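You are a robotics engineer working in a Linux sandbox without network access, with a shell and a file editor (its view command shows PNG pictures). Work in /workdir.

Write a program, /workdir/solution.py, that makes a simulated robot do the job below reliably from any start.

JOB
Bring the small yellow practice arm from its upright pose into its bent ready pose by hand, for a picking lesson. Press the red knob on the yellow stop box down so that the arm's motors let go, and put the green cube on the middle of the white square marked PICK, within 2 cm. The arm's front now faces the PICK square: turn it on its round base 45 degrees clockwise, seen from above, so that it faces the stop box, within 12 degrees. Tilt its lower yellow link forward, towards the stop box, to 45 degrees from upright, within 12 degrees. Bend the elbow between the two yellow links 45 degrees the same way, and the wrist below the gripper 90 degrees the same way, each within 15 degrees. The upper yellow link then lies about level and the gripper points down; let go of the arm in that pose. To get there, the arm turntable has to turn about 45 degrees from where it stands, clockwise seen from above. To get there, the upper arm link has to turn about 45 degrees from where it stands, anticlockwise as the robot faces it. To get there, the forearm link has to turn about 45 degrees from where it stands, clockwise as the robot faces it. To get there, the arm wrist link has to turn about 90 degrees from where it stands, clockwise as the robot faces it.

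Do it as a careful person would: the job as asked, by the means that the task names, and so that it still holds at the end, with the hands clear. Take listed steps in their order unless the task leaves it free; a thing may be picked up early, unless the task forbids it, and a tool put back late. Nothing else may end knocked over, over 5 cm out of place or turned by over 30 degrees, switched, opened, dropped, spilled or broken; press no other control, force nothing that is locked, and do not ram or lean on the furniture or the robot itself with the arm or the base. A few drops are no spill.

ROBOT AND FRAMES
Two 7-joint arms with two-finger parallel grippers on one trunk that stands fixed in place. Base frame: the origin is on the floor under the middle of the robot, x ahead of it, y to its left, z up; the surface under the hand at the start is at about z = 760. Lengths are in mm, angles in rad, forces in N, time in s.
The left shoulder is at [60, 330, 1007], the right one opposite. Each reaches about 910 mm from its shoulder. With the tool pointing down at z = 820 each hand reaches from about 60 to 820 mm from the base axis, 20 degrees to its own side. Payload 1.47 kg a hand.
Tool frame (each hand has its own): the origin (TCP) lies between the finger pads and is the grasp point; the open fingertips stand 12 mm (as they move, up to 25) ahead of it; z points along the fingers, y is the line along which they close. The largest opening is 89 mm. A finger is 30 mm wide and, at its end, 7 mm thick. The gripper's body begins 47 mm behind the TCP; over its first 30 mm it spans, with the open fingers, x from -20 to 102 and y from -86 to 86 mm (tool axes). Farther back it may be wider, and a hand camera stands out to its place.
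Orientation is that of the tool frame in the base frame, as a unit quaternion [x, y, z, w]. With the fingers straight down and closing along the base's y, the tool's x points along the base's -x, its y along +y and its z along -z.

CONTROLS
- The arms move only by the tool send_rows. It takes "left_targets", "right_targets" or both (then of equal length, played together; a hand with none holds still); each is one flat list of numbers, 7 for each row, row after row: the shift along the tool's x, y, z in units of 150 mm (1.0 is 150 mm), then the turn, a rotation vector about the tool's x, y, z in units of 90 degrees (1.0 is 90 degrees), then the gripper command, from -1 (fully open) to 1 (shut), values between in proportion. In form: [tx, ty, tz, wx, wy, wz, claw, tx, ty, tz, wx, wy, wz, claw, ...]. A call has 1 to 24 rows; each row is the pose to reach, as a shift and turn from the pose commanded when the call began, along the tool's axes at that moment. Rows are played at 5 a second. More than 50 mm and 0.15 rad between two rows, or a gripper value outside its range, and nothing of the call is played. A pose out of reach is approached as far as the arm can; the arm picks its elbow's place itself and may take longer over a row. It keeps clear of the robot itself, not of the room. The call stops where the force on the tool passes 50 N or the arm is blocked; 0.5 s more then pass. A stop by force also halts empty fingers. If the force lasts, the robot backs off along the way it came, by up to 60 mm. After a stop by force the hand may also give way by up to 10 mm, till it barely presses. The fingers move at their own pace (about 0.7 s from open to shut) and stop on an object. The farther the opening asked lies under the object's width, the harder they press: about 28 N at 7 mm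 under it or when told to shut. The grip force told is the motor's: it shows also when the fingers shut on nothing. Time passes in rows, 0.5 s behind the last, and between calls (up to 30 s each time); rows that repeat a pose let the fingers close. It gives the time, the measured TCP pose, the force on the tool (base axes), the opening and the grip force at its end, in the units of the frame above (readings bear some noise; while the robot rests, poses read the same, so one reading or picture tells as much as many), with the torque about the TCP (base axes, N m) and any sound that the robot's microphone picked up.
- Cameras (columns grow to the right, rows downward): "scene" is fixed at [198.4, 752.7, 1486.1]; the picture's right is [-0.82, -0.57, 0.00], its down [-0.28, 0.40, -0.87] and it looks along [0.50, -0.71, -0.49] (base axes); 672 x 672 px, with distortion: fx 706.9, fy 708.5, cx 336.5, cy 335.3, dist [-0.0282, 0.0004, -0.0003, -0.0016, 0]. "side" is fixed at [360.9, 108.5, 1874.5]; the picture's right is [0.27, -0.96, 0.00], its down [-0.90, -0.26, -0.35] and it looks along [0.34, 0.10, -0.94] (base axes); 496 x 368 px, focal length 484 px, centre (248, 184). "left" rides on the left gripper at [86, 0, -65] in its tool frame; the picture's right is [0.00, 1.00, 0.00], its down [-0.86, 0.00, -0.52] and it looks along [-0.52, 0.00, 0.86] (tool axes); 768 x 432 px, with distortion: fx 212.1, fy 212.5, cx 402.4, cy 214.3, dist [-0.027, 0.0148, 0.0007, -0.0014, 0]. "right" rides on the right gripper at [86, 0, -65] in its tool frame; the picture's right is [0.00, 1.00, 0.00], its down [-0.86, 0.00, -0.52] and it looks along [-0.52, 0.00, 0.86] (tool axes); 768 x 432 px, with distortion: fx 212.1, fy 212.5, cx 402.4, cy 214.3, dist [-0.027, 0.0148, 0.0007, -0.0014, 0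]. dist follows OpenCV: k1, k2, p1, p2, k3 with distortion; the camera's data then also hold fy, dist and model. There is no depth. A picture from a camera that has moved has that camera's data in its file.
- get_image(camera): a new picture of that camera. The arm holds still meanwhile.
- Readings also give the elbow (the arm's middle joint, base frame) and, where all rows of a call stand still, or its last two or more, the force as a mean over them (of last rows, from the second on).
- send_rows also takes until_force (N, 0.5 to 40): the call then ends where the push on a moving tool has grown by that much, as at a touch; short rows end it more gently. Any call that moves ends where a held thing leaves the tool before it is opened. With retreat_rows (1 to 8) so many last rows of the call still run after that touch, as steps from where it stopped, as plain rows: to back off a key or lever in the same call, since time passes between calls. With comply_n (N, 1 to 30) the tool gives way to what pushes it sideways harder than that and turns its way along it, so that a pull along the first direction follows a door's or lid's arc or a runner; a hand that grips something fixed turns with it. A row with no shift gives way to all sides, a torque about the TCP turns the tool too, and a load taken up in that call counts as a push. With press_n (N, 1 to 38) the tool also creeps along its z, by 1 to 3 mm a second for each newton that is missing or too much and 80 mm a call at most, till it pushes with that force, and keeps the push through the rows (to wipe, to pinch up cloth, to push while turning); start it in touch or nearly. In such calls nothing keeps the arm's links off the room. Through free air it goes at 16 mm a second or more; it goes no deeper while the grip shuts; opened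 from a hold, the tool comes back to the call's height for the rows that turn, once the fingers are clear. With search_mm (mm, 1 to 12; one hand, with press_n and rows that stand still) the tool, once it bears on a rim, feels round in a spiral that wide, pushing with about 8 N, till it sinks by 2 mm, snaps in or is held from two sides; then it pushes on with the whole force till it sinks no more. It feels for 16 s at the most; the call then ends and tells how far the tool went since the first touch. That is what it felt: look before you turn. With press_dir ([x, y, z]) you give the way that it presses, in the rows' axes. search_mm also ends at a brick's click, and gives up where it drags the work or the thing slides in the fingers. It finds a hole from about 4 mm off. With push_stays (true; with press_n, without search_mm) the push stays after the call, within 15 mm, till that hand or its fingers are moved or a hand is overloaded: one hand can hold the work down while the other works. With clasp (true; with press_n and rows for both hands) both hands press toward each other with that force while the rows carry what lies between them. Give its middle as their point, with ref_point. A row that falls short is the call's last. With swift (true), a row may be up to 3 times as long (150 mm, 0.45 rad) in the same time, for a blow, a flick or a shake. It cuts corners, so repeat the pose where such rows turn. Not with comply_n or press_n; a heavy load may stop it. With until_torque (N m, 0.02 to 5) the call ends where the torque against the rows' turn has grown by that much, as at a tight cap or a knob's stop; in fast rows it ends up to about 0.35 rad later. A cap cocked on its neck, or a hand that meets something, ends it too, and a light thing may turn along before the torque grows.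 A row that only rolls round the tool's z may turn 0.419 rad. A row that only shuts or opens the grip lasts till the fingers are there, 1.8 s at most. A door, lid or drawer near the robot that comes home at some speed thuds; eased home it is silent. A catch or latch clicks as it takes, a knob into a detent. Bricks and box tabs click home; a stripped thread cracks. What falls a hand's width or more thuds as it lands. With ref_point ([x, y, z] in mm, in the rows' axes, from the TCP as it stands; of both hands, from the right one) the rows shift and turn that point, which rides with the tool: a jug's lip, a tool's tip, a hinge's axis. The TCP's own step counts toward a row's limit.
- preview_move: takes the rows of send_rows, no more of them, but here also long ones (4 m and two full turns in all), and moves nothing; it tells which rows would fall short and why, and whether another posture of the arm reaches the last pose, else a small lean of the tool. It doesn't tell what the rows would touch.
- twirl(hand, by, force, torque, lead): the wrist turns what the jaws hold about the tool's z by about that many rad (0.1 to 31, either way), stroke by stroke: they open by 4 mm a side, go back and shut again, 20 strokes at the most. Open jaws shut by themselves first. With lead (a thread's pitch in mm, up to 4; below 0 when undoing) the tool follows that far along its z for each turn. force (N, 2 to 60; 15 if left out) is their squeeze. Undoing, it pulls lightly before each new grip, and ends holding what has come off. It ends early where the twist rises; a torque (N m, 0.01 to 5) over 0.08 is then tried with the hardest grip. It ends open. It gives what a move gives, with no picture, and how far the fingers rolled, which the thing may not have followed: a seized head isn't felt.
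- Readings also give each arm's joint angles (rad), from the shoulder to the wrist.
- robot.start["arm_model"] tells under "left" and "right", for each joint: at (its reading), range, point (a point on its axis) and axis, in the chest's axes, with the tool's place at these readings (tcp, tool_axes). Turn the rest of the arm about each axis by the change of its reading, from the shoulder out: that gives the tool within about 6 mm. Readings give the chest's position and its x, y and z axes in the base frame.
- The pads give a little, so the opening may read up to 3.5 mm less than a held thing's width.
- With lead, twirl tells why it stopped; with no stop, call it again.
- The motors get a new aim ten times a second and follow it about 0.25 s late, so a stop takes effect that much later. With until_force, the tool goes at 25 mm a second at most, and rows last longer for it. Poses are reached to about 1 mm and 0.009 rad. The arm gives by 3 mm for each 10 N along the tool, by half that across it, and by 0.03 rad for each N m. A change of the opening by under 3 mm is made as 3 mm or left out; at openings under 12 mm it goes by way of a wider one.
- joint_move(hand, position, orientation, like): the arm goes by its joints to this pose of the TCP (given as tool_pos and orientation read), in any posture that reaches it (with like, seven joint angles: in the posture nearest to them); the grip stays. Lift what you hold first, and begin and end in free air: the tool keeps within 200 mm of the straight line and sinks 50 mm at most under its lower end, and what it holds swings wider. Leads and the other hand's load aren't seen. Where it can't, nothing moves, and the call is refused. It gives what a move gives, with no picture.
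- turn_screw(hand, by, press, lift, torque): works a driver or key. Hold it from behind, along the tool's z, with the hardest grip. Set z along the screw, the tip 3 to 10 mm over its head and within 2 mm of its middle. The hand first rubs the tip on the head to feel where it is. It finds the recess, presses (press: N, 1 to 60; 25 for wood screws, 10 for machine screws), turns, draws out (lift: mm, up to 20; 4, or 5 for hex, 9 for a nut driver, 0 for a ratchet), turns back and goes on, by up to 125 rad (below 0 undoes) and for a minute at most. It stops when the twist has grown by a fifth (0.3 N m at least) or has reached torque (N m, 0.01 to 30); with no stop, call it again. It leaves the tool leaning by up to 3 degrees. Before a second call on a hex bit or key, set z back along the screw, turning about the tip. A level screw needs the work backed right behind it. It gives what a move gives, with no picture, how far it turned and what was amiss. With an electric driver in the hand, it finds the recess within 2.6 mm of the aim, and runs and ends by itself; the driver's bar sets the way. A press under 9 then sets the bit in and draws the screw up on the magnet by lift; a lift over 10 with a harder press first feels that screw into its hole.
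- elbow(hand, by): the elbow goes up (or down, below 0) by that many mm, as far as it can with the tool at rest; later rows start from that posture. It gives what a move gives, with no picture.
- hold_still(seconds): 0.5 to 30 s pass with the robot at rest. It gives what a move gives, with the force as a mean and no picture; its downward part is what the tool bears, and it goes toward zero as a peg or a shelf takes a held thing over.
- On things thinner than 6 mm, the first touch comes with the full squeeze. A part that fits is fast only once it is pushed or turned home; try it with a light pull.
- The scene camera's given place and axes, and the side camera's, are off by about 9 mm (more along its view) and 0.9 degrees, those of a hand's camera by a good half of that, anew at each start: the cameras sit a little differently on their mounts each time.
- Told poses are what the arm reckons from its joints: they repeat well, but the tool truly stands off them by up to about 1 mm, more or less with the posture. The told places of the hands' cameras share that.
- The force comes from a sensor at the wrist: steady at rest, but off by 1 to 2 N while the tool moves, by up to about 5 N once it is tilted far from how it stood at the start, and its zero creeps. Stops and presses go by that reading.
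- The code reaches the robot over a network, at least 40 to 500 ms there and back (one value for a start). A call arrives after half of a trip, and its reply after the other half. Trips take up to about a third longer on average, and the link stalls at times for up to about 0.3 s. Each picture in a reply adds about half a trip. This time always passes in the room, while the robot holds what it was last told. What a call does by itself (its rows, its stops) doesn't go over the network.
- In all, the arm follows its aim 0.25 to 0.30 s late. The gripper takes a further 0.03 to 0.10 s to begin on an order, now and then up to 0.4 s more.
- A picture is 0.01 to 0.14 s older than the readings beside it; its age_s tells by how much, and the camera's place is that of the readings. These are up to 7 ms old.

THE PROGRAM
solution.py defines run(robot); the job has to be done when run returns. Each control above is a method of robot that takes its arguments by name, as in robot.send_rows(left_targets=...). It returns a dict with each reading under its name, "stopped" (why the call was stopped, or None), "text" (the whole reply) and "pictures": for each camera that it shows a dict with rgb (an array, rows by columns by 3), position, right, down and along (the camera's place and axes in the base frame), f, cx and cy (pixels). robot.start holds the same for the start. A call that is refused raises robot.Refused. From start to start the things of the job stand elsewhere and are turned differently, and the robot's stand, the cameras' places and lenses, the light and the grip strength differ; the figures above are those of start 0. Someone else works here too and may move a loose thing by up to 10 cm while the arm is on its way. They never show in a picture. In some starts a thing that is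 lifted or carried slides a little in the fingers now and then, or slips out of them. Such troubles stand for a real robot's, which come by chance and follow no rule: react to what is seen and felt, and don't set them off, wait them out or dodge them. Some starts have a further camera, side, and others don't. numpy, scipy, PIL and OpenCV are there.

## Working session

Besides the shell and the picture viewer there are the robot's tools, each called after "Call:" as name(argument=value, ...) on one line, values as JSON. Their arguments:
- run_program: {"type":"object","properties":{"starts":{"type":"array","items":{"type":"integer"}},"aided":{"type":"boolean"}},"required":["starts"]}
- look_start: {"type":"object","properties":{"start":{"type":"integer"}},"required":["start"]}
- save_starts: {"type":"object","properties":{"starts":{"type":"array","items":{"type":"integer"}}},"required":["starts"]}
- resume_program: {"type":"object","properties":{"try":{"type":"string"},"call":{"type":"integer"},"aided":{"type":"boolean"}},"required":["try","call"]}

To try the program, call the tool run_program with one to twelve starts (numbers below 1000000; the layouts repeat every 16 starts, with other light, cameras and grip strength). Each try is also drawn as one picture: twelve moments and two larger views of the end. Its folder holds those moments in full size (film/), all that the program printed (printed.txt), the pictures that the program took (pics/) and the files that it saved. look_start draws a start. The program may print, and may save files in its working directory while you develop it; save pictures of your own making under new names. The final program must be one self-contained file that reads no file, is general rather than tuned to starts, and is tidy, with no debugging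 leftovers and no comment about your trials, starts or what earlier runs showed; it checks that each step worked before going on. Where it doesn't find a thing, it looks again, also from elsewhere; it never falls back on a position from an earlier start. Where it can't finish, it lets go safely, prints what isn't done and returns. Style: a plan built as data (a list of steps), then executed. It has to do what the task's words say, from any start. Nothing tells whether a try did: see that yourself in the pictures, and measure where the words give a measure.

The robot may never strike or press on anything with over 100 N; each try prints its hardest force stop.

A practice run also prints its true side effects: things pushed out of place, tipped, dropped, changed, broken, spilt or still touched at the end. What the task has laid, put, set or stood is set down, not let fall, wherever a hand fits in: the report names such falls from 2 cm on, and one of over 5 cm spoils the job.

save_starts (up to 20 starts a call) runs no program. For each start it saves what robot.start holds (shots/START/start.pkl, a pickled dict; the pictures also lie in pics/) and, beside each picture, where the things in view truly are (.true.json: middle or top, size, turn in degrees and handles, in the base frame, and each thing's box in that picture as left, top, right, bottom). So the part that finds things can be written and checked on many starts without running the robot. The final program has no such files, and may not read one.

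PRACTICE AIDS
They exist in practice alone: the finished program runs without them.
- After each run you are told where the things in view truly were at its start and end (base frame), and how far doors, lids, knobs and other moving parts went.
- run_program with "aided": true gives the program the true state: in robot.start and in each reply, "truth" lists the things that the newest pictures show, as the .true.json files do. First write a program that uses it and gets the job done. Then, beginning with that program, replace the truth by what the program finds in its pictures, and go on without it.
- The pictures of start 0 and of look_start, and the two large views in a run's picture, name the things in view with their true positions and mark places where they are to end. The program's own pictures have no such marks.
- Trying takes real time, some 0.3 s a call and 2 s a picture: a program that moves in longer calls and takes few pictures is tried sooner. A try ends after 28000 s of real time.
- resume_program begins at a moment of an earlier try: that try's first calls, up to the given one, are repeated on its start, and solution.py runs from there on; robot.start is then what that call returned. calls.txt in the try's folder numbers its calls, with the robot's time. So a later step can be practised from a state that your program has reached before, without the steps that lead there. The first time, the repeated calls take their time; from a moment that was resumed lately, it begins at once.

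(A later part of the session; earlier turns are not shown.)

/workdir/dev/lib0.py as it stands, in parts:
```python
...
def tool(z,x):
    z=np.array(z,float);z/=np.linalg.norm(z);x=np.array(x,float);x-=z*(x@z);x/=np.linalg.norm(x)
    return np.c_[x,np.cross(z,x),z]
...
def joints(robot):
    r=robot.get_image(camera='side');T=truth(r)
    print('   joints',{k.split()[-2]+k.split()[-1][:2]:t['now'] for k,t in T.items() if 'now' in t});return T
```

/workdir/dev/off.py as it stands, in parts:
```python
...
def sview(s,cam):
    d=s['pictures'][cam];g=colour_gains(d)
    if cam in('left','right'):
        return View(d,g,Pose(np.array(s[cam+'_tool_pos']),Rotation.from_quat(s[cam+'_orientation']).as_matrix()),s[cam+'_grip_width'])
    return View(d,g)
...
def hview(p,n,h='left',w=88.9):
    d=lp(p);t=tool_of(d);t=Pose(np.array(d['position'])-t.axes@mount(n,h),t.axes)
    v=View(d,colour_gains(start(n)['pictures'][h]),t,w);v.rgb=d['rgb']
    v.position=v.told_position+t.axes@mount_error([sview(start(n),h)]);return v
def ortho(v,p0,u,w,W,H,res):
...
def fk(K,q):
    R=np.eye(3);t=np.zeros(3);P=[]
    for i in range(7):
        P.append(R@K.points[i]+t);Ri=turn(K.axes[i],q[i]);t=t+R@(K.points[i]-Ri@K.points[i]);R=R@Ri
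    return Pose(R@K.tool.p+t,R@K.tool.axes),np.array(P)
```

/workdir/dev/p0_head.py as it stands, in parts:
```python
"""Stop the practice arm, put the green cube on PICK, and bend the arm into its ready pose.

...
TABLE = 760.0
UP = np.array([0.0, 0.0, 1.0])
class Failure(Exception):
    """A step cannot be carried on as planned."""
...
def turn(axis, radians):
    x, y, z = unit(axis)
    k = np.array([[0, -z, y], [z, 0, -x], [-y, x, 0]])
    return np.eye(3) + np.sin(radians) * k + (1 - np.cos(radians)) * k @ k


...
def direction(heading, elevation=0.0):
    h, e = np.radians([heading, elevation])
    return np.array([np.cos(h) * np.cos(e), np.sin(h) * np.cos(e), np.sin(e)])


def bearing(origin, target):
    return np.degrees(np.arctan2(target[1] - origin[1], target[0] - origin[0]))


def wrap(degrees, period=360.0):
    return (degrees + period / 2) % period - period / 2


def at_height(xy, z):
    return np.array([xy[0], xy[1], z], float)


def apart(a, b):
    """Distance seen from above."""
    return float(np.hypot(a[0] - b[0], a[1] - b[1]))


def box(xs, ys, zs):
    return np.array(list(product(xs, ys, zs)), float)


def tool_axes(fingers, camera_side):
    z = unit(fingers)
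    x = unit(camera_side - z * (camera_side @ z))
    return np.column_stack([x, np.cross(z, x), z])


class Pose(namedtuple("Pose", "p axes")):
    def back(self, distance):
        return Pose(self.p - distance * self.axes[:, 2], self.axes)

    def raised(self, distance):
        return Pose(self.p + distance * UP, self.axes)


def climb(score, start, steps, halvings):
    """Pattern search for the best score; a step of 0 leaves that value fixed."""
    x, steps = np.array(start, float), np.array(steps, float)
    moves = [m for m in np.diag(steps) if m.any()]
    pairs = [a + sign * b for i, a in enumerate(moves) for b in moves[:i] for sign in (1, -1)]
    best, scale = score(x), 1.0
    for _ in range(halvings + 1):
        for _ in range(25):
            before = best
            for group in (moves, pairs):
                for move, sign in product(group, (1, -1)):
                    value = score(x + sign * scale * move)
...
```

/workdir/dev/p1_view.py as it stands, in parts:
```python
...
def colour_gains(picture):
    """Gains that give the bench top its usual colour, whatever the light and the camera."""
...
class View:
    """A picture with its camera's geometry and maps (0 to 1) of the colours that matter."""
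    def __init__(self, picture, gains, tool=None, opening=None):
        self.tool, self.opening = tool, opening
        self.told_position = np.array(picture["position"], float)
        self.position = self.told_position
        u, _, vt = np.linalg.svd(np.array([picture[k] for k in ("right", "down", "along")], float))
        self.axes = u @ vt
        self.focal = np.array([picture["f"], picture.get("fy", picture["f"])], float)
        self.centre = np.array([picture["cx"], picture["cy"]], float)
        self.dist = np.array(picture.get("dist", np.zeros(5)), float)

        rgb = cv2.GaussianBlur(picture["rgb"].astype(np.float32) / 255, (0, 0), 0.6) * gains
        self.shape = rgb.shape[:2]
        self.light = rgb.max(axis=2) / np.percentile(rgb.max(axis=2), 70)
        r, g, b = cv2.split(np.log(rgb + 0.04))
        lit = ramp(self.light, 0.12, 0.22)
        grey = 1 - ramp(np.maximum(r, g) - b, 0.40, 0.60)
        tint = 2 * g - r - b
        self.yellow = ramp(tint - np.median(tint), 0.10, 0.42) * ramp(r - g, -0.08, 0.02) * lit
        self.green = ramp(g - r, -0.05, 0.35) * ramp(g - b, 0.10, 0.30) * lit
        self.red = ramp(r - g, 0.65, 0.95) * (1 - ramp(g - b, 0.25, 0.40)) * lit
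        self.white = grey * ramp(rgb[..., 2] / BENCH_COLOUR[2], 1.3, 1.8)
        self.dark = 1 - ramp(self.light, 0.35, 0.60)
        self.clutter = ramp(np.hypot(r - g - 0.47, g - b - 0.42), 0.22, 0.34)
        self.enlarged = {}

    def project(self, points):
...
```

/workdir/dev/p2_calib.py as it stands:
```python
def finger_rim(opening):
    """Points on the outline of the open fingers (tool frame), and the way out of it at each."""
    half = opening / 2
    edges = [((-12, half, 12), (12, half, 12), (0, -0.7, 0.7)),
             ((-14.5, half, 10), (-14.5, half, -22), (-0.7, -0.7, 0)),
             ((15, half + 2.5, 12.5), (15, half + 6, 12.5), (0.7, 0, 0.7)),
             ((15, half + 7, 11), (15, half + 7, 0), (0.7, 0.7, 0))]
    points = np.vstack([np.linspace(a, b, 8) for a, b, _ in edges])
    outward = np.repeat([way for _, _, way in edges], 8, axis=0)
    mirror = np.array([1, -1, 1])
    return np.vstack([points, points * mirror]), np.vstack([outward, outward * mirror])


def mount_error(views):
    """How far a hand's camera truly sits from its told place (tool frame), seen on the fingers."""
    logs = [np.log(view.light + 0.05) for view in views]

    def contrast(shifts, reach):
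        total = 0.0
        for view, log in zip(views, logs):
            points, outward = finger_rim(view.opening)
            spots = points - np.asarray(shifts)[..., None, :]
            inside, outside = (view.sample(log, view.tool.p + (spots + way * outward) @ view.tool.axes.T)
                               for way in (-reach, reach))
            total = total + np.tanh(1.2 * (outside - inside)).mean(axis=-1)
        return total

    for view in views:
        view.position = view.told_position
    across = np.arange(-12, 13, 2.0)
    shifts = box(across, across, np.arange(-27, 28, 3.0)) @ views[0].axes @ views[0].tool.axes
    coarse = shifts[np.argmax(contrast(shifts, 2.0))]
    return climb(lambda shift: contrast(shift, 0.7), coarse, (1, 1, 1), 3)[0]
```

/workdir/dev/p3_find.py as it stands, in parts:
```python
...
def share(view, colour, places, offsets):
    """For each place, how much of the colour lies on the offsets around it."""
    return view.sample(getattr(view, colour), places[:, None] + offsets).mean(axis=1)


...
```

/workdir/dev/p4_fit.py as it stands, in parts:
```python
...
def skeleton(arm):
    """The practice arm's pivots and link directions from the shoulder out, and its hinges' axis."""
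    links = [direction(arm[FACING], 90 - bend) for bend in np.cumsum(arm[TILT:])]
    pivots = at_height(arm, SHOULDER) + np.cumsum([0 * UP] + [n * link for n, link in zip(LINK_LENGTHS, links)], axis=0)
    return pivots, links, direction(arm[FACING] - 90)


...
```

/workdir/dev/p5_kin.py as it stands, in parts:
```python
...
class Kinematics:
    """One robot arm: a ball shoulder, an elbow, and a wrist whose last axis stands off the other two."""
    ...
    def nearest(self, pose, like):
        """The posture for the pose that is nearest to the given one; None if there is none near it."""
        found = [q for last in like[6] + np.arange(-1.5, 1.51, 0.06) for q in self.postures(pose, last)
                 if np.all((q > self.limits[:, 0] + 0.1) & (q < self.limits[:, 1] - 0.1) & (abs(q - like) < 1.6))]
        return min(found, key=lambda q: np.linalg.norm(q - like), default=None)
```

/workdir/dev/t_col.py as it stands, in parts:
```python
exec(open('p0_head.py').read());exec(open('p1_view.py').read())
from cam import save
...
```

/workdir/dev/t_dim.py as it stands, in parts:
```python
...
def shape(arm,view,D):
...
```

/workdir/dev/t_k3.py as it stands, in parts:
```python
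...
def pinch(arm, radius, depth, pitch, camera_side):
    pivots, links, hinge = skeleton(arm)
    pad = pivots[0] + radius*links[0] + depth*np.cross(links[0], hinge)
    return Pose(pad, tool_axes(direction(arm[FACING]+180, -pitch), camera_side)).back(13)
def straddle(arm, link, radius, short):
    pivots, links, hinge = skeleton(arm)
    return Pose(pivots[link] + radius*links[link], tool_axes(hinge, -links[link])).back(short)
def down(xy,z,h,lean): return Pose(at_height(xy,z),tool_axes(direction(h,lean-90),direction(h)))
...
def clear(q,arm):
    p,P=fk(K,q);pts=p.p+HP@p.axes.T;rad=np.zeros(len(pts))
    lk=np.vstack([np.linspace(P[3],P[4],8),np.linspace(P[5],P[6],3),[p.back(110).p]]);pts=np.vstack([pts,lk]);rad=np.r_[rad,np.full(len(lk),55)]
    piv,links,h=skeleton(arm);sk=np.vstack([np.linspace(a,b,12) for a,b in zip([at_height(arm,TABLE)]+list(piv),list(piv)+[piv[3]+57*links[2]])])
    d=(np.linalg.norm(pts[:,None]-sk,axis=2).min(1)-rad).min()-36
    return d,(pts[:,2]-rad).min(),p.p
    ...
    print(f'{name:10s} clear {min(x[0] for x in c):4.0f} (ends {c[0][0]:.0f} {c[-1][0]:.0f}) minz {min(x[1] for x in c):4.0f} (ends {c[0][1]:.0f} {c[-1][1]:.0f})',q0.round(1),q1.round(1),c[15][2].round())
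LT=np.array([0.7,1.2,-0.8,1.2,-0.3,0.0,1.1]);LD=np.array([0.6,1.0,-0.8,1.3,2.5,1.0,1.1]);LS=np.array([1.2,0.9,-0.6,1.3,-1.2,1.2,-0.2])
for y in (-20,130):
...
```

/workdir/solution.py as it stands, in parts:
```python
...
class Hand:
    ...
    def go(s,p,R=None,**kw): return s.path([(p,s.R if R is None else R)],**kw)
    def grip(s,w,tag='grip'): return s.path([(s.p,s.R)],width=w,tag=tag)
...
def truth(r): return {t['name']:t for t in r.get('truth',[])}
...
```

```bash
cd /workdir/dev; python3 - <<'E'
s=open('t_k3.py').read()
s=s[:s.index('LT=np.array')]+'''
def track(name,q,poses,arm):
    Q=[q];p0=fk(K,q)[0]
    for p1 in poses:
        rv=Rotation.from_matrix(p0.axes.T@p1.axes).as_rotvec()
        for t in np.linspace(0,1,9)[1:]:
            n=K.nearest(Pose(p0.p+(p1.p-p0.p)*t,p0.axes@Rotation.from_rotvec(rv*t).as_matrix()),Q[-1])
            if n is None: print(name,'LOST',t);return Q[-1]
            Q.append(n)
        p0=p1
    c=[clear(q,arm) for q in Q];Q=np.array(Q)
    print(f'{name:8s} clear {min(x[0] for x in c):4.0f} minz {min(x[1] for x in c):4.0f}',Q[0].round(1),Q[-1].round(1),'q6',Q[:,5].min().round(1),Q[:,5].max().round(1),'jump',np.abs(np.diff(Q,axis=0)).max().round(2))
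    return Q[-1]
def yawed(p,at,deg): return Pose(at,turn(UP,np.radians(deg))@p.axes)
LT=np.array([0.9,0.9,-1.0,1.8,-0.3,0.0,1.1]);LD=np.array([0.8,0.5,-0.8,2.0,2.4,1.0,1.0]);LS=np.array([1.1,0.7,-0.6,1.6,-1.2,1.0,-0.2])
for y in (-20,130):
    print(y)
    A=np.array([900,y,180,0,0,0.]);B=A+[0,0,-45,0,0,0];C=B+[0,0,0,45,0,0];D=C+[0,0,0,0,45,0];E=D+[0,0,0,0,0,90]
    S=at_height(A,1070)+400*direction(185)
    g=pinch(A,115,7,8,UP);q=K.nearest(yawed(g,S,-15),LT);track('turn in',q,[g.back(120),g],A)
    g=pinch(B,115,7,8,UP);q=K.nearest(g,np.array([0,1.6,1.5,.7,-.8,.2,-.75]));track('turn out',q,[g.back(120),yawed(g,S,30)],B)
    for yaw in (0,-20,-35):
        g=pinch(B,130,5,8,-UP);q=K.nearest(yawed(g,S,yaw),LD)
        if q is not None: q=track(f'tilt in{yaw}',q,[g.back(120),g],B)
    g=pinch(C,130,5,-5,-UP);h=skeleton(C)[2];q=K.nearest(g,LD)
    track('tilt out',q,[g.back(80),Pose(g.back(80).p-160*h,g.axes),yawed(g,S,-20)],C)
    for yaw in (-20,-35):
        g=straddle(C,1,85,8);q=K.nearest(yawed(g,S,yaw),LS)
        if q is not None: q=track(f'elb in{yaw}',q,[g.back(150),g],C)
    q=track('elb',q,[straddle(D,1,85,8),straddle(D,1,85,8).back(150),straddle(D,2,42,20).back(150),straddle(D,2,42,20)],D)
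    g=straddle(E,2,42,20)
    q=track('wr',q,[straddle(D+[0,0,0,0,0,45],2,42,20),g,g.back(150),yawed(g,S,-35)],E)
'''
open('t_k4.py','w').write(s)
E
python3 t_k4.py
```

```text
-20
turn in  clear  -28 minz  941 [ 2.3  1.1 -1.7  2.4 -0.1 -0.4  1.2] [ 0.8  1.5 -1.3  0.8  0.2  0.1  1.2] q6 -0.4 0.1 jump 0.17
turn out clear  -28 minz  914 [-0.   1.6  1.6  0.7 -0.8  0.1 -0.8] [ 0.2  0.5  1.   2.1  0.9 -1.3 -0.8] q6 -1.3 0.1 jump 0.31
tilt in0 clear  -29 minz  912 [ 0.3 -0.1  0.4  2.3  2.9  0.5  0.2] [ 0.5  1.2 -0.4  0.7  2.1  0.6  1.4] q6 0.5 0.8 jump 0.39
tilt in-20 clear  -29 minz  912 [ 0.8 -0.1 -0.3  2.3  2.2  0.7  0.7] [ 0.7  1.3 -1.1  0.7  2.6  0.8  1.5] q6 0.7 1.1 jump 1.33
tilt in-35 clear  -29 minz  912 [ 0.4  0.  -0.   2.2  1.9  1.   0.9] [0.3 1.2 0.1 0.6 1.7 0.4 1.3] q6 0.4 1.0 jump 0.55
tilt out clear  -29 minz  845 [ 0.7  1.  -0.6  1.4  2.7  1.1  0.8] [ 2.1  0.4 -1.7  2.4  2.5  1.3  0.8] q6 1.1 1.4 jump 0.17
elb in-20 clear  -29 minz  944 [ 1.4  0.4 -0.3  1.8 -1.5  1.5 -0.1] [ 1.1  1.2 -1.2  1.1 -0.6  1.  -0.6] q6 1.0 1.5 jump 0.63
elb in-35 clear  -29 minz  944 [ 2.3  0.8 -1.5  2.1 -1.3  0.7 -0.1] [ 1.1  1.2 -1.2  1.1 -0.6  1.  -0.6] q6 0.7 1.2 jump 0.2
elb      clear  -31 minz  895 [ 1.1  1.2 -1.2  1.1 -0.6  1.  -0.6] [ 1.5  1.3 -1.4  1.8 -0.5  0.6  0.4] q6 0.6 1.2 jump 0.12
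wr       clear  -31 minz  849 [ 1.5  1.3 -1.4  1.8 -0.5  0.6  0.4] [ 2.2  1.7 -1.7  2.2  0.7  0.3  0.9] q6 0.3 1.0 jump 0.11
130
turn in  clear  -28 minz  941 [ 2.2  1.  -1.9  2.8 -0.3 -0.9  1.2] [ 0.8  1.3 -1.2  1.3 -0.  -0.4  1.2] q6 -0.9 -0.4 jump 0.14
turn out clear  -28 minz  920 [-0.5  1.7  1.6  1.1 -0.8  0.2 -0.9] [-0.8  0.2  1.7  2.7  0.7 -1.2 -0.5] q6 -1.2 0.2 jump 0.29
tilt in0 clear  -29 minz  912 [ 0.8 -0.4 -0.4  2.5  2.4  0.5  0.5] [ 0.4  1.  -0.7  1.1  2.2  1.   1.2] q6 0.5 1.3 jump 0.54
tilt in-20 clear  -29 minz  912 [ 0.9 -0.3 -0.7  2.5  1.8  0.8  0.8] [ 0.5  1.1 -0.9  1.1  2.4  1.   1.3] q6 0.8 1.4 jump 0.35
tilt in-35 clear  -29 minz  912 [ 1.4 -0.4 -1.3  2.3  1.4  1.   0.9] [ 2.8 -1.2 -2.1  1.1  0.9  0.3  1.2] q6 0.2 1.0 jump 0.19
tilt out clear  -29 minz  845 [ 0.5  0.9 -0.7  1.5  2.5  1.4  0.9] [ 1.8  0.8 -1.8  2.6  2.4  1.9  1.1] q6 1.4 1.9 jump 0.1
elb in-20 clear  -29 minz  944 [ 2.5  0.7 -1.7  2.4 -1.3  0.8 -0.1] [ 1.2  1.1 -1.3  1.6 -0.9  0.6 -0.3] q6 0.6 1.0 jump 0.16
elb in-35 clear  -29 minz  944 [ 0.9 -0.2 -0.   2.5 -1.9  1.2  0. ] [-0.2  0.8  0.9  1.6 -2.3  1.7 -0.3] q6 1.2 2.1 jump 1.06
elb      clear  -31 minz  895 [-0.2  0.8  0.9  1.6 -2.3  1.7 -0.3] [-0.6  0.8  1.2  2.1 -2.4  1.8  0.6] q6 1.6 2.3 jump 0.12
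wr       clear  -31 minz  876 [-0.6  0.8  1.2  2.1 -2.4  1.8  0.6] [-0.7  1.4  1.8  2.7 -2.8  2.1  1.7] q6 1.8 2.4 jump 0.12
```

```bash
cd /workdir/dev; python3 - <<'E'
s=open('p2_calib.py').read()
s=s.replace('''    for view in views:
        view.position = view.told_position
''','')
s=s.replace('def finger_rim','def finger_rim')
s=s.replace('''def mount_error(views):
    """How far a hand's camera truly sits from its told place (tool frame), seen on the fingers."""''','''def mount_error(views):
    """How far a hand's camera truly sits from where the views put it (tool frame), seen on the fingers."""''')
open('p2_calib.py','w').write(s)
s=open('p1_view.py').read()
s=s.replace('''        self.told_position = np.array(picture["position"], float)
        self.position = self.told_position
''','''        self.position = np.array(picture["position"], float)
''')
s=s.replace('''        self.enlarged = {}
''','''        self.obstacle = self.clutter * (1 - cv2.dilate(np.maximum(self.green, self.white), np.ones((5, 5))))
        self.enlarged = {}
''')
open('p1_view.py','w').write(s)
s=open('off.py').read().replace('v.told_position','v.position')
open('off.py','w').write(s)
s=open('p0_head.py').read()
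s=s.replace('''        return Pose(self.p + distance * UP, self.axes)
''','''        return Pose(self.p + distance * UP, self.axes)

    def turn_to(self, other):
        return Rotation.from_matrix(self.axes.T @ other.axes).as_rotvec()

    def gap(self, other):
        """How far apart two poses are, a radian counting as 100 mm."""
        return np.hypot(np.linalg.norm(other.p - self.p), 100 * np.linalg.norm(self.turn_to(other)))


def from_above(point, heading, lean):
    """Fingers down, leaning out along the heading, with the camera on the far side."""
    return Pose(point, tool_axes(direction(heading, lean - 90), direction(heading)))
''')
open('p0_head.py','w').write(s)
E
cat > p6_hand.py <<'E'
OPEN, SHUT = 89.0, 0.0


class Hand:
    """One hand: its readings, the pose last commanded (aim), its camera and its ways of moving."""

    def __init__(self, robot, side):
        self.robot, self.side = robot, side
        self.outward = 1 if side == "left" else -1
        self.kinematics = Kinematics(robot.start, side)
        self.shoulder = self.kinematics.points[0]
        self.read(robot.start)
        self.aim, self.claw = self.pose, -1.0
        self.rest_pose = from_above(self.shoulder + (280, self.outward * 190, 130), self.outward * 35, 20)
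        self.way_out = [Pose(self.rest_pose.p, self.pose.axes)]
        self.pointing_down = False
        self.gains = colour_gains(robot.start["pictures"][side])
        self.finger_views, self.mount = [], np.zeros(3)
        self.first_view = self.view(robot.start)

    def read(self, reply):
        self.pose = Pose(np.array(reply[f"{self.side}_tool_pos"], float),
                         Rotation.from_quat(reply[f"{self.side}_orientation"]).as_matrix())
        self.opening = reply[f"{self.side}_grip_width"]

    def view(self, reply):
        """The reply's picture. The first few that show the open fingers also place the camera."""
        self.read(reply)
        view = View(reply["pictures"][self.side], self.gains, self.pose, self.opening)
        view.position += view.tool.axes @ self.mount
        if self.opening > OPEN - 2 and len(self.finger_views) < 3:
            self.finger_views.append(view)
            error = mount_error(self.finger_views)
            self.mount += error
            for earlier in self.finger_views:
                earlier.position += earlier.tool.axes @ error
        return view

    def look(self):
        return self.view(self.robot.get_image(camera=self.side))

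    def play(self, poses, step=40.0, **options):
        """Go through the poses, at most a step a row. Returns whether something stopped the hand."""
        rows = []
        for start, end in zip([self.aim] + poses, poses):
            swing = start.turn_to(end)
            count = int(max(np.linalg.norm(end.p - start.p) / step, np.linalg.norm(swing) / 0.13)) + 1
            rows += [Pose(start.p + part * (end.p - start.p), start.axes @ Rotation.from_rotvec(part * swing).as_matrix())
                     for part in np.arange(1, count + 1) / count]
        for first in range(0, len(rows), 24):
            batch = rows[first:first + 24]
            targets = [float(number) for row in batch for number in
                       (*(row.p - self.aim.p) @ self.aim.axes / 150, *self.aim.turn_to(row) / (np.pi / 2), self.claw)]
            reply = self.robot.send_rows(**{f"{self.side}_targets": targets}, **options)
            self.read(reply)
            if reply["stopped"]:
                self.aim = self.pose
                return True
            self.aim = batch[-1]
        return False

    def move(self, *poses, step=40.0):
        """A move through free air, which has to arrive."""
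        for _ in range(3):
            if self.play(list(poses), step):
                raise Failure(f"the {self.side} hand was stopped on its way")
            if self.pose.gap(poses[-1]) < 2.5:
                return
            self.aim, poses = self.pose, poses[-1:]
        if self.pose.gap(poses[-1]) > 8:
            raise Failure(f"the {self.side} hand cannot reach far enough")

    def feel(self, pose, force, step=5.0):
        """Go slowly towards the pose. Returns whether the hand touched something on the way."""
        return self.play([pose], step, until_force=force)

    def set_opening(self, opening):
        self.claw = 1 - 2 * opening / OPEN
        self.play([self.aim])

    def relax(self):
        """Take the load off a held thing by aiming at where the hand is."""
        self.play([self.pose])

    def posture(self, pose, like=None):
        """Joint angles for the pose near the given ones, else with the elbow up and the fingers down."""
        if like is None:
            reach = bearing(self.shoulder, pose.p)
            twist = wrap(reach - bearing((0, 0), pose.axes[:, 0]))
            like = (np.radians(reach), 0.4, 0, 1.7, 0, 0.7, np.radians(twist))
        return self.kinematics.nearest(pose, np.array(like))

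    def swing(self, pose, like=None):
        """Get clear of things, then change to another posture by the joints."""
        if self.way_out:
            self.move(*self.way_out)
            self.way_out = []
        angles = self.posture(pose, like)
        if angles is None:
            raise Failure(f"the {self.side} arm has no posture for the place")
        self.read(self.robot.joint_move(hand=self.side, position=pose.p.tolist(), like=angles.tolist(),
                                        orientation=Rotation.from_matrix(pose.axes).as_quat().tolist()))
        if self.pose.gap(pose) > 8:
            raise Failure(f"the {self.side} arm did not get into its posture")
        self.aim, self.pointing_down = pose, like is None

    def rest(self):
        if not self.pointing_down:
            self.swing(self.rest_pose)
        elif self.aim is not self.rest_pose and self.aim.gap(self.rest_pose) > 10:
            self.move(self.aim.raised(max(0, TABLE + 200 - self.aim.p[2])), self.rest_pose)

    def hover(self, pose):
        if not self.pointing_down:
            self.rest()
        self.move(pose)

    def above(self, place, height, lean):
        """A pose over the place that leans away from this hand's shoulder."""
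        return from_above(at_height(place, height), bearing(self.shoulder, place), lean)
E
sed -i 's/elif self.aim is not self.rest_pose and self.aim.gap/elif self.aim.gap/' p6_hand.py
cat > p7_steps.py <<'E'
# ---------------------------------------------------------------- the steps

class Job:
    """The hands, and what is known so far of the things on the bench."""

    def __init__(self, robot):
        self.robot = robot
        self.left, self.right = self.hands = Hand(robot, "left"), Hand(robot, "right")
        self.fixed_cameras = [name for name in robot.start["pictures"] if name not in ("left", "right")]
        self.overview = ([hand.first_view for hand in self.hands]
                         + [self.fixed_view(robot.start, name) for name in self.fixed_cameras])
        self.knob = self.cube = self.pick = self.arm = self.goal = None
        self.arm_views = []

    @staticmethod
    def fixed_view(reply, name):
        return View(reply["pictures"][name], colour_gains(reply["pictures"][name]))

    def take(self, hand):
        """The hand, with the other one out of its way."""
        (self.right if hand is self.left else self.left).rest()
        return hand


LOOKOUTS = [((420, -80, 110), -10, 40), ((340, -40, 170), -25, 10), ((380, 60, 150), -35, 45)]


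def search(job, name, votes, places=BENCH):
    """Find a thing anywhere on the bench, looking again from elsewhere while it isn't clearly seen."""
    for lookout in [None] + LOOKOUTS:
        if lookout:
            (ahead, aside, up), heading, lean = lookout
            for hand in job.hands:
                hand.rest()
            job.overview = [job.fixed_view(job.robot.get_image(camera=camera), camera) for camera in job.fixed_cameras]
            for hand in job.hands:
                hand.hover(from_above(hand.shoulder + (ahead, hand.outward * aside, up), hand.outward * heading, lean))
                job.overview.append(hand.look())
        tally = votes(job.overview, places) + np.zeros(len(places))
        if tally.max() > 1.5:
            return places[np.argmax(tally)]
    raise Failure(f"{name} is nowhere to be seen")


def spot(view, votes, near, reach):
    """Where a close view shows a thing that should be near a place; None if it doesn't."""
    around = np.arange(-reach, reach + 1, 4.0)
    places = at_height(near, 0) + box(around, around, [0])
    tally = votes([view], places)
    return places[np.argmax(tally), :2] if tally.max() > 0.5 else None


def survey(job):
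    job.knob = search(job, "the stop knob", knob_votes)
    foot = search(job, "the practice arm", arm_votes)
    bearings = np.degrees(np.arctan2(*(BENCH - foot)[:, 1::-1].T))
    in_front = (abs(wrap(bearings - bearing(foot, job.knob) - 45)) < 18) & (np.linalg.norm(BENCH - foot, axis=1) > 120)
    job.pick = search(job, "the PICK square", sticker_votes, BENCH[in_front])
    job.cube = search(job, "the green cube", cube_votes)
    job.arm = np.array([*foot[:2], bearing(foot, job.pick), 0, 0, 0])


FINGERTIP = 25.0


def press_knob(job):
    """Press the knob till a light touch afterwards finds that it has stayed down."""
    released = KNOB_TOP + FINGERTIP
    for force in (14, 20, 28):
        hand = job.take(job.left)
        hand.hover(hand.above(job.knob, released + 90, 0))
        view = hand.look()
        near = spot(view, knob_votes, job.knob, 120)
        if near is None:
            job.overview = []
            job.knob = search(job, "the stop knob", knob_votes)
            continue
        job.knob = fit([view], knob_shape, [near], (2, 2))[0]
        top = hand.above(job.knob, released, 0)
        hand.set_opening(SHUT)
        hand.move(top.raised(30))
        stayed_down = False
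        if hand.feel(top.raised(8), 4) or hand.feel(top.raised(-12), 3, step=1.5):
            first_touch = max(hand.pose.p[2], released)
            hand.feel(top.raised(-20), force, step=1.2)
            hand.move(top.raised(8), step=10)
            stayed_down = hand.feel(top.raised(-12), 3, step=1.5) and hand.pose.p[2] < first_touch - 4
        hand.move(top.raised(90))
        hand.set_opening(OPEN)
        if stayed_down:
            return
    raise Failure("the knob does not stay down")


LEAN = 20
CUBE_OPENING = 46.0
CARRY_HEIGHT = 38.0
PAD_HEIGHT = TABLE + 15


def cube_grasp(place, heading):
    """The fingers round a cube at the place, their tips just clear of the bench."""
    return from_above(at_height(place, PAD_HEIGHT), heading, LEAN).back(19)


def see_cube(job, view, reach):
    near = spot(view, cube_votes, job.cube, reach)
    if near is not None:
        job.cube = fit([view], cube_shape, [(*near, yaw) for yaw in range(0, 90, 15)], (2, 2, 6))[0]
    return near is not None


def choose_heading(job, hand, views, tried):
    """The way to take the cube that the hand reaches, with the most room for its fingers."""
    def cost(heading):
        room = box((-12, 0, 12), (-33, -27, -21, 21, 27, 33), (TABLE + 8, TABLE + 22)) @ turn(UP, np.radians(heading)).T
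        crowding = np.mean([share(view, "obstacle", at_height(job.cube, 0)[None], room) for view in views])
        repeats = sum(abs(wrap(heading - other, 180)) < 20 for other in tried)
        return 8 * crowding + repeats + abs(heading - outward) / 180

    outward = bearing(hand.shoulder, job.cube)
    nearest = outward + wrap(job.cube[2] - outward, 90)
    for heading in sorted(nearest + np.array([0, -90, 90]), key=cost):
        grasp = cube_grasp(job.cube, heading)
        if abs(heading - outward) < 100 and all(hand.posture(pose) is not None for pose in (grasp, grasp.raised(80))):
            return heading
    return None


def holds_cube(hand):
    return CUBE - 5 < hand.opening < CUBE + 11


def set_down(hand, grasp):
    """Lower what the hand holds till it stands, let go, and rise."""
    if holds_cube(hand):
        hand.feel(grasp.raised(-3), 3, step=3)
    hand.set_opening(CUBE_OPENING + 8)
    hand.move(hand.aim.raised(80))
    hand.set_opening(OPEN)


def carry_cube(job, hand, heading):
    """One try at taking the cube to PICK. The cube is carried low, in case it slips."""
    grasp = cube_grasp(job.cube, heading)
    hand.set_opening(CUBE_OPENING)
    hand.move(grasp.raised(45))
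    if not hand.feel(grasp, 4):
        hand.set_opening(SHUT)
    if holds_cube(hand) and not hand.play([grasp.raised(CARRY_HEIGHT)], step=10):
        target = cube_grasp(job.pick, bearing(hand.shoulder, job.pick))
        hand.play([target.raised(CARRY_HEIGHT)], step=18)
    job.cube = hand.pose.back(-19).p
    set_down(hand, Pose(at_height(hand.aim.p, grasp.p[2]), hand.aim.axes))


def put_cube(job):
    """Take the cube to PICK till a look from above shows it on the middle."""
    tried = []
    hand = None
    for _ in range(10):
        if hand is None:
            hand = job.take(min(job.hands, key=lambda hand: abs(apart(hand.shoulder, job.cube) - 570)))
            see_pick(job, hand)
        hand.hover(hand.above(job.cube, PAD_HEIGHT, LEAN).back(150))
        far_view = hand.look()
        if not see_cube(job, far_view, 160):
            job.overview, hand = [], None
            job.cube = search(job, "the green cube", cube_votes)
            continue
        if apart(job.cube, job.pick) < 9:
            return
        heading = choose_heading(job, hand, [far_view], tried)
        if heading is None:
            hand = job.take(job.right if hand is job.left else job.left)
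            continue
        expected = job.cube
        hand.move(cube_grasp(job.cube, heading).raised(80))
        if see_cube(job, hand.look(), 120) and apart(job.cube, expected) < 8:
            tried.append(heading)
            carry_cube(job, hand, heading + wrap(job.cube[2] - heading, 90))
    raise Failure("the cube would not go on the PICK square")


def see_pick(job, hand):
    """Measure the PICK square from close by, unless that is done."""
    if job.goal is None:
        for back in (150, 230):
            hand.hover(hand.above(job.pick, PAD_HEIGHT, LEAN).back(back))
            view = hand.look()
            near = spot(view, sticker_votes, job.pick, 48)
            if near is not None:
                job.pick = fit([view], sticker_shape, [(*near, yaw) for yaw in range(0, 90, 15)], (2, 2, 6))[0]
                job.goal = True
                return
        raise Failure("the PICK square does not show from close by")
E
```

```text
(no output)
```

```bash
cd /workdir/dev; python3 - <<'E'
s=open('p7_steps.py').read()
s=s[:s.index('def set_down')]+'''def set_down(hand):
    """Lower the cube, if it is in the hand, till it stands; let go."""
    if holds_cube(hand):
        hand.feel(hand.aim.raised(PAD_HEIGHT - 3 - hand.aim.back(-PAD).p[2]), 3, step=3)
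    hand.set_opening(CUBE_OPENING + 8)


def carry_cube(job, hand, heading):
    """One try at taking the cube to PICK. It is carried low, in case it slips."""
    grasp = cube_grasp(job.cube, heading)
    target = cube_grasp(job.pick, bearing(hand.shoulder, job.pick))
    hand.set_opening(CUBE_OPENING)
    hand.move(grasp.raised(45))
    if not hand.feel(grasp, 4):
        hand.set_opening(SHUT)
        try:
            if holds_cube(hand) and not hand.play([grasp.raised(CARRY_HEIGHT)], step=10):
                hand.play([target.raised(CARRY_HEIGHT)], step=18)
        finally:
            set_down(hand)
    job.cube = hand.pose.back(-PAD).p
    hand.move(hand.aim.raised(80))
    hand.set_opening(OPEN)


def put_cube(job):
    """Take the cube to PICK till a look from above shows it on the middle."""
    hand, tried = None, []
    for _ in range(12):
        hand = job.take(hand or min(job.hands, key=lambda each: abs(apart(each.shoulder, job.cube) - 570)))
        hand.hover(hand.above(job.cube, PAD_HEIGHT, LEAN).back(150))
        view = hand.look()
        if not see_cube(job, view, 160):
            hand, job.overview = None, []
            job.cube = search(job, "the green cube", cube_votes)
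            continue
        if apart(job.cube, job.pick) < 9:
            return
        heading = choose_heading(job, hand, view, tried)
        if heading is None:
            hand = job.other(hand)
            continue
        expected = job.cube
        hand.move(cube_grasp(job.cube, heading).raised(80))
        if see_cube(job, hand.look(), 120) and apart(job.cube, expected) < 8:
            tried.append((job.cube, heading))
            carry_cube(job, hand, heading + wrap(job.cube[2] - heading, 90))
    raise Failure("the cube would not go on the PICK square")


def measure_pick(job):
    hand = job.take(job.left)
    for distance in (150, 230):
        hand.hover(hand.above(job.pick, PAD_HEIGHT, LEAN).back(distance))
        view = hand.look()
        near = spot(view, sticker_votes, job.pick, 48)
        if near is not None:
            job.pick = fit([view], sticker_shape, [(*near, yaw) for yaw in range(0, 90, 15)], (2, 2, 6))[0]
            return
    raise Failure("the PICK square does not show from close by")
'''
s=s.replace('''PAD_HEIGHT = TABLE + 15
''','''PAD_HEIGHT = TABLE + 15
PAD = 19.0
''').replace('LEAN).back(19)','LEAN).back(PAD)')
s=s.replace('def choose_heading(job, hand, views, tried)','def choose_heading(job, hand, view, tried)')
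s=s.replace('''np.mean([share(view, "obstacle", at_height(job.cube, 0)[None], room) for view in views])''','''share(view, "obstacle", at_height(job.cube, 0)[None], room)[0]''')
s=s.replace('''abs(wrap(heading - other, 180)) < 20 for other in tried)''','''apart(place, job.cube) < 5 and abs(wrap(heading - other, 180)) < 20 for place, other in tried)''')
s=s.replace('''    def take(self, hand):
        """The hand, with the other one out of its way."""
        (self.right if hand is self.left else self.left).rest()
''','''    def other(self, hand):
        return self.right if hand is self.left else self.left

    def take(self, hand):
        """The hand, with the other one out of its way."""
        self.other(hand).rest()
''')
s=s.replace("self.knob = self.cube = self.pick = self.arm = self.goal = None","self.knob = self.cube = self.pick = self.arm = None")
open('p7_steps.py','w').write(s)
E
cat > p8_arm.py <<'E'
def pinch(arm, radius, depth, pitch, camera_side):
    """From the front, with a finger on each side plate of the lower link."""
    pivots, links, hinge = skeleton(arm)
    pads = pivots[0] + radius * links[0] + depth * np.cross(links[0], hinge)
    return Pose(pads, tool_axes(direction(arm[FACING] + 180, -pitch), camera_side)).back(13)


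def straddle(arm, link, radius, short):
    """From the side, with a finger before and behind the link and the camera towards its pivot."""
    pivots, links, hinge = skeleton(arm)
    return Pose(pivots[link] + radius * links[link], tool_axes(hinge, -links[link])).back(short)


# pose: the hand on the link, for a state of the practice arm; width: the link between the fingers.
# posture: the robot's joints at the first station of the way in, or None to keep the posture.
# way_in, way_out: stations to look from, as (back, aside, up) from the pose.
# seen: the values that these looks measure. limits: the error allowed in each joint that the grip sets.
# slack: the share of a move that is lost in the pads.
Grip = namedtuple("Grip", "pose opening width posture way_in way_out seen limits slack")

TURNING = Grip(lambda arm: pinch(arm, 115, 7, 8, UP), OPEN, 59, (1.5, 1.2, -1.4, 1.9, 0, -0.2, 1.3),
               [(220, -70, 30), (110, 0, 0)], [(120, 0, 0), (170, 110, 40)],
               (X, Y, FACING), {FACING: 7}, 0.02)
TILTING = Grip(lambda arm: pinch(arm, 130, 5, 8 - arm[TILT] / 4, -UP), OPEN, 59, (0.8, 0.6, -0.8, 1.8, 2.4, 0.9, 1.0),
               [(170, 110, 40), (110, 0, 0)], [(85, 0, 0), (85, 170, 0), (140, 250, 190)],
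               (FACING, TILT), {TILT: 5}, 0.06)
BENDING = Grip(lambda arm: straddle(arm, 1, 85, 8), 70, 33.5, (1.2, 0.8, -0.6, 1.3, -1.1, 1.4, -0.2),
               [(0, 180, 80), (0, 120, 0)], [(0, 130, 0)],
               (FACING, TILT, ELBOW, WRIST), {FACING: 7, TILT: 7, ELBOW: 5}, 0.02)
FOLDING = Grip(lambda arm: straddle(arm, 2, 42, 20), 70, 24, None,
               [(0, 120, 0)], [(0, 140, 0)],
               (FACING, TILT, ELBOW, WRIST), {WRIST: 7}, 0.0)

READY = np.array([0, 0, -45, 45, 45, 90])
JOINT_NAMES = {FACING: "turntable", TILT: "lower link", ELBOW: "elbow", WRIST: "wrist"}


def misses(job):
    """What each of the practice arm's values lacks to the ready pose."""
    lack = wrap(READY - job.arm)
    lack[[X, Y, FACING]] = 0, 0, wrap(bearing(job.arm, job.pick) + READY[FACING] - job.arm[FACING])
    return lack


def station(grip, arm, back, aside, up):
    pose = grip.pose(arm)
    level = direction(bearing((0, 0), pose.axes[:, 2]))
    return Pose(pose.p - back * level - aside * skeleton(arm)[2] + up * UP, pose.axes)


def see_arm(job, hand, seen, guesses):
    """Look, and fit the practice arm to all looks since it was last touched."""
    job.arm_views.append(hand.look())
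    steps = [size * (value in seen) for value, size in enumerate((3, 3, 4, 3, 4, 8))]
    job.arm, job.arm_agreement = fit(job.arm_views, arm_shape, guesses, steps)


def come_to(job, hand, grip):
    for number, offsets in enumerate(grip.way_in):
        pose = station(grip, job.arm, *offsets)
        if number == 0 and grip.posture:
            hand.swing(pose, grip.posture)
        else:
            hand.move(pose)
        reach = np.arange(-48, 49, 8) if X in grip.seen and not job.arm_views else [0]
        see_arm(job, hand, grip.seen, [job.arm + (dx, dy, 0, 0, 0, 0) for dx, dy in product(reach, reach)])
    if job.arm_agreement < 1000:
        raise Failure("the practice arm does not show clearly enough to take hold of it")


def lead(hand, grip, start, change):
    """Lead the held link along its arc, going on by as much as the hand lags behind."""
    arc = [grip.pose(start + percent / 100 * (1 + grip.slack) * change) for percent in range(131)]
    told = 0
    for _ in range(3):
        done = int(np.argmin([hand.pose.gap(pose) for pose in arc]))
        end = min(told + 100 - done, 130)
        if end < told + 2 or hand.play(arc[end:told:-5][::-1], until_force=35) or abs(hand.opening - grip.width) > 6:
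            return
        told = end


def move_link(job, hand, grip, change):
    """Take hold, lead the link, let go, and measure where it has stayed."""
    start = job.arm
    hand.set_opening(grip.opening)
    hand.move(grip.pose(start).back(65))
    if not hand.feel(grip.pose(start), 6):
        job.arm_views = []
        hand.set_opening(SHUT)
        try:
            if abs(hand.opening - grip.width) < 5:
                lead(hand, grip, start, change)
        finally:
            hand.relax()
            hand.set_opening(grip.opening)
    outcomes = [start + part * change for part in np.linspace(0, 1.2, 25)]
    left_at = min(outcomes, key=lambda arm: hand.pose.gap(grip.pose(arm)))
    hand.move(hand.aim.back(70), step=20)
    for offsets in grip.way_out:
        hand.move(station(grip, left_at, *offsets))
        see_arm(job, hand, grip.seen, outcomes + [job.arm])


def set_joints(job, grip):
    """Move the grip's joints till the pictures show them within its limits."""
    hand = job.take(job.left)
    come_to(job, hand, grip)
    for attempt in range(4):
        lack = misses(job)
        change = np.array([lack[value] * (abs(lack[value]) > grip.limits.get(value, 360)) for value in range(6)])
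        if not change.any():
            return
        if attempt == 3:
            raise Failure("the link does not stay where it is led")
        if attempt:
            hand.move(*[station(grip, job.arm, *offsets) for offsets in grip.way_out[::-1]])
        move_link(job, hand, grip, change)


def check_result(job):
    """Back away, and see the cube and the whole arm from there."""
    hand = job.left
    pose = station(FOLDING, job.arm, 0, 230, 70)
    hand.move(Pose(pose.p, tool_axes(direction(job.arm[FACING] - 90, -15), UP)))
    hand.set_opening(OPEN)
    see_arm(job, hand, FOLDING.seen, [job.arm])
    off = [JOINT_NAMES[value] for value, limit in ((FACING, 12), (TILT, 12), (ELBOW, 15), (WRIST, 15))
           if abs(misses(job)[value]) > limit - 2]
    if off:
        raise Failure("out of pose: " + ", ".join(off))
    if not see_cube(job, job.arm_views[-1], 60) or apart(job.cube, job.pick) > 15:
        hand.way_out = [station(FOLDING, job.arm, 0, 300, 220)]
        put_cube(job)
        for hand in job.hands:
            hand.rest()
E
cat > p9_plan.py <<'E'
# ---------------------------------------------------------------- the plan

Step = namedtuple("Step", "task action arguments")

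PLAN = [
    Step("find the things on the bench", survey, ()),
    Step("press the stop knob", press_knob, ()),
    Step("measure the PICK square", measure_pick, ()),
    Step("put the green cube on PICK", put_cube, ()),
    Step("turn the practice arm to face the stop box", set_joints, (TURNING,)),
    Step("tilt the lower link", set_joints, (TILTING,)),
    Step("bend the elbow", set_joints, (BENDING,)),
    Step("bend the wrist", set_joints, (FOLDING,)),
    Step("check the cube and the pose with the hands clear", check_result, ()),
]


def run(robot):
    job = Job(robot)
    for number, step in enumerate(PLAN):
        try:
            step.action(job, *step.arguments)
        except (Failure, robot.Refused) as trouble:
            print(f"Stopped: {trouble}.")
            print("Not done: " + "; ".join(later.task for later in PLAN[number:]) + ".")
            return
        print(f"Done: {step.task}.")
E
cat > dbg.py <<'E'


# ======== development wrapper
import pickle, time, traceback
np.set_printoptions(precision=1, suppress=True, linewidth=200)
_run, _fit = run, fit
LOG = []


class Spy:
    def __init__(s, robot):
        s._r = robot; s.start = robot.start; s.Refused = robot.Refused; s.n = 0; s.truth = {}
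        s.note(robot.start)

    def note(s, r):
        for t in r.get('truth', []):
            if t['name'] == 'test cube' and s.truth.get('test cube') and False: continue
            s.truth[t['name']] = t

    def __getattr__(s, name):
        f = getattr(s._r, name)
        def call(**kw):
            s.n += 1
            r = f(**kw); s.note(r)
            h = 'left' if 'left_targets' in kw or kw.get('hand') == 'left' or kw.get('camera') == 'left' else 'right'
            if name == 'get_image':
                T = {t['name']: t for t in r.get('truth', [])}
                print(f"  #{s.n} look {kw['camera']}", {k.split()[-2][:4] + k.split()[-1][:2]: t['now'] for k, t in T.items() if 'now' in t and 'jaw' not in k and 'tare' not in k},
                      [t['centre'][:2] + [t['yaw']] for t in r.get('truth', []) if t['name'] == 'test cube'])
                LOG.append(dict(n=s.n, cam=kw['camera'], reply={k: v for k, v in r.items() if k != 'text'}))
            else:
                rows = len(kw.get(h + '_targets', [])) // 7
                extra = [l for l in r['text'].split('\n') if not any(l.startswith(p) for p in ('time_s', 'left_', 'right_', 'chest', 'truth'))]
                print(f"  #{s.n} {name[:5]}{rows:2d} {h[0]} t={r['time_s']} p={np.array(r[h + '_tool_pos'])} F={np.array(r[h + '_wrist_force'])} T={np.array(r[h + '_ft_torque'])} w={r[h + '_grip_width']}/{r[h + '_grip_force']} q={np.array(r[h + '_joint angles'])} {r['stopped'] or ''} {' | '.join(extra)[:200]}")
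            return r
        return call


def fit(views, shape, guesses, steps):
    x, sc = _fit(views, shape, guesses, steps)
    print('    FIT', shape.__name__, len(views), x, round(sc))
    if LOG: LOG[-1].setdefault('fits', []).append((shape.__name__, x, sc, [v.position.copy() for v in views]))
    return x, sc


def run(robot):
    try:
        _run(Spy(robot))
    except Exception:
        print(traceback.format_exc())
    finally:
        pickle.dump(dict(start={k: v for k, v in robot.start.items()}, log=LOG), open('log.pkl', 'wb'))
E
cat > build.sh <<'E'
#!/bin/bash
cd /workdir/dev
python3 - "$@" <<'P'
import glob,sys
s='\n\n\n'.join(open(f).read().strip('\n') for f in sorted(glob.glob('p[0-9]_*.py')))+'\n'
if 'dbg' in sys.argv: s+=open('dbg.py').read()
open('../solution.py','w').write(s);compile(s,'s','exec');print(len(s.split('\n')),'lines')
P
E
chmod +x build.sh; ./build.sh dbg
```

```text
933 lines
```

Call:
run_program(starts=[4], aided=true)

```text
start 4: the program ran to its end; ended at 11 s after 3 calls; force stops 0; side effects: none; picture: runs/007_start4/film.png
truly, at the start (base frame, mm): emergency stop knob middle [640.0, 230.0, 836.0], slid to 0.0 (shut 0.0, open 7.0); test cube middle [368.0, -192.0, 772.0], turned -85.0 degrees; pick sticker top [670.0, -20.0, 760.0], turned -90.0 degrees; arm turntable middle [900.0, -20.0, 852.0], turned to 0.0 degrees (shut 0.0, open 90.0); upper arm link middle [900.0, -20.0, 964.0], turned to -0.0 degrees (shut 0.0, open 85.0); forearm link middle [900.0, -20.0, 1100.0], turned to -0.0 degrees (shut 0.0, open 120.0); arm wrist link middle [900.0, -20.0, 1190.0], turned to -0.0 degrees (shut 0.0, open 90.0)
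truly, at the end (base frame, mm): emergency stop knob middle [640.0, 230.0, 836.0], slid to 0.0 (shut 0.0, open 7.0); test cube middle [368.0, -192.0, 772.0], turned -85.0 degrees; pick sticker top [670.0, -20.0, 760.0], turned -90.0 degrees; arm turntable middle [900.0, -20.0, 852.0], turned to 0.0 degrees (shut 0.0, open 90.0); upper arm link middle [900.0, -20.0, 964.0], turned to -0.0 degrees (shut 0.0, open 85.0); forearm link middle [900.0, -20.0, 1100.0], turned to -0.0 degrees (shut 0.0, open 120.0); arm wrist link middle [900.0, -20.0, 1190.0], turned to -0.0 degrees (shut 0.0, open 90.0); cross screwdriver middle [380.0, -480.0, 775.0], turned -86.0 degrees; test cube middle [368.0, -336.0, 772.0], turned -57.0 degrees; test cube middle [360.0, -264.0, 772.0], turned -71.0 degrees
truly, parts that move: emergency stop knob slides from 0 (shut) to 7 (open) mm: 0 at the start, 0 to 0 on the way, 0 at the end; arm turntable turns from 0 (shut) to 90 (open) degrees: 0 at the start, 0 to 0 on the way, 0 at the end; upper arm link turns from 0 (shut) to 85 (open) degrees: -0 at the start, -0 to -0 on the way, -0 at the end; forearm link turns from 0 (shut) to 120 (open) degrees: -0 at the start, -0 to -0 on the way, -0 at the end; arm wrist link turns from 0 (shut) to 90 (open) degrees: -0 at the start, -0 to -0 on the way, -0 at the end
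Done: find the things on the bench.
  #1 send_10 r t=4.1 p=[ 340.2 -520.8 1137.1] F=[-0.1  0.2  0.1] T=[-0. -0.  0.] w=88.9/0.1 q=[ 1.1 -1.1 -0.8  1.9 -0.8  2.  -2.9]  right joints allow a turn about the tool's z of: [6.283, -0.698]
  #2 joint 0 r t=8.2 p=[ 340.6 -520.1 1136.4] F=[-0.1  0.   0. ] T=[ 0. -0. -0.] w=88.9/0.0 q=[-0.6 -0.7 -0.   2.3 -0.   1.2  0. ]  
  #3 send_10 l t=11.1 p=[ 362.2  350.6 1185.6] F=[-0.3  0.6  0. ] T=[-0.1 -0.   0. ] w=88.9/0.0 q=[ 0.6 -0.6 -0.4  1.9 -0.2  1.8 -3. ] stopped in row 8 (left hand): the arm was blocked (forearm on something outside); the commanded pose is now the measured one left joints allow a turn about the tool's z of: [1.222, -6.283] | the left forearm leant on something, up to 27 N | stops so far: 1 | stopped in row 8 (left hand): the arm was blocked (forearm on some
Stopped: the left hand was stopped on its way.
Not done: press the stop knob; measure the PICK square; put the green cube on PICK; turn the practice arm to face the stop box; tilt the lower link; bend the elbow; bend the wrist; check the cube and the pose with the hands clear.
```

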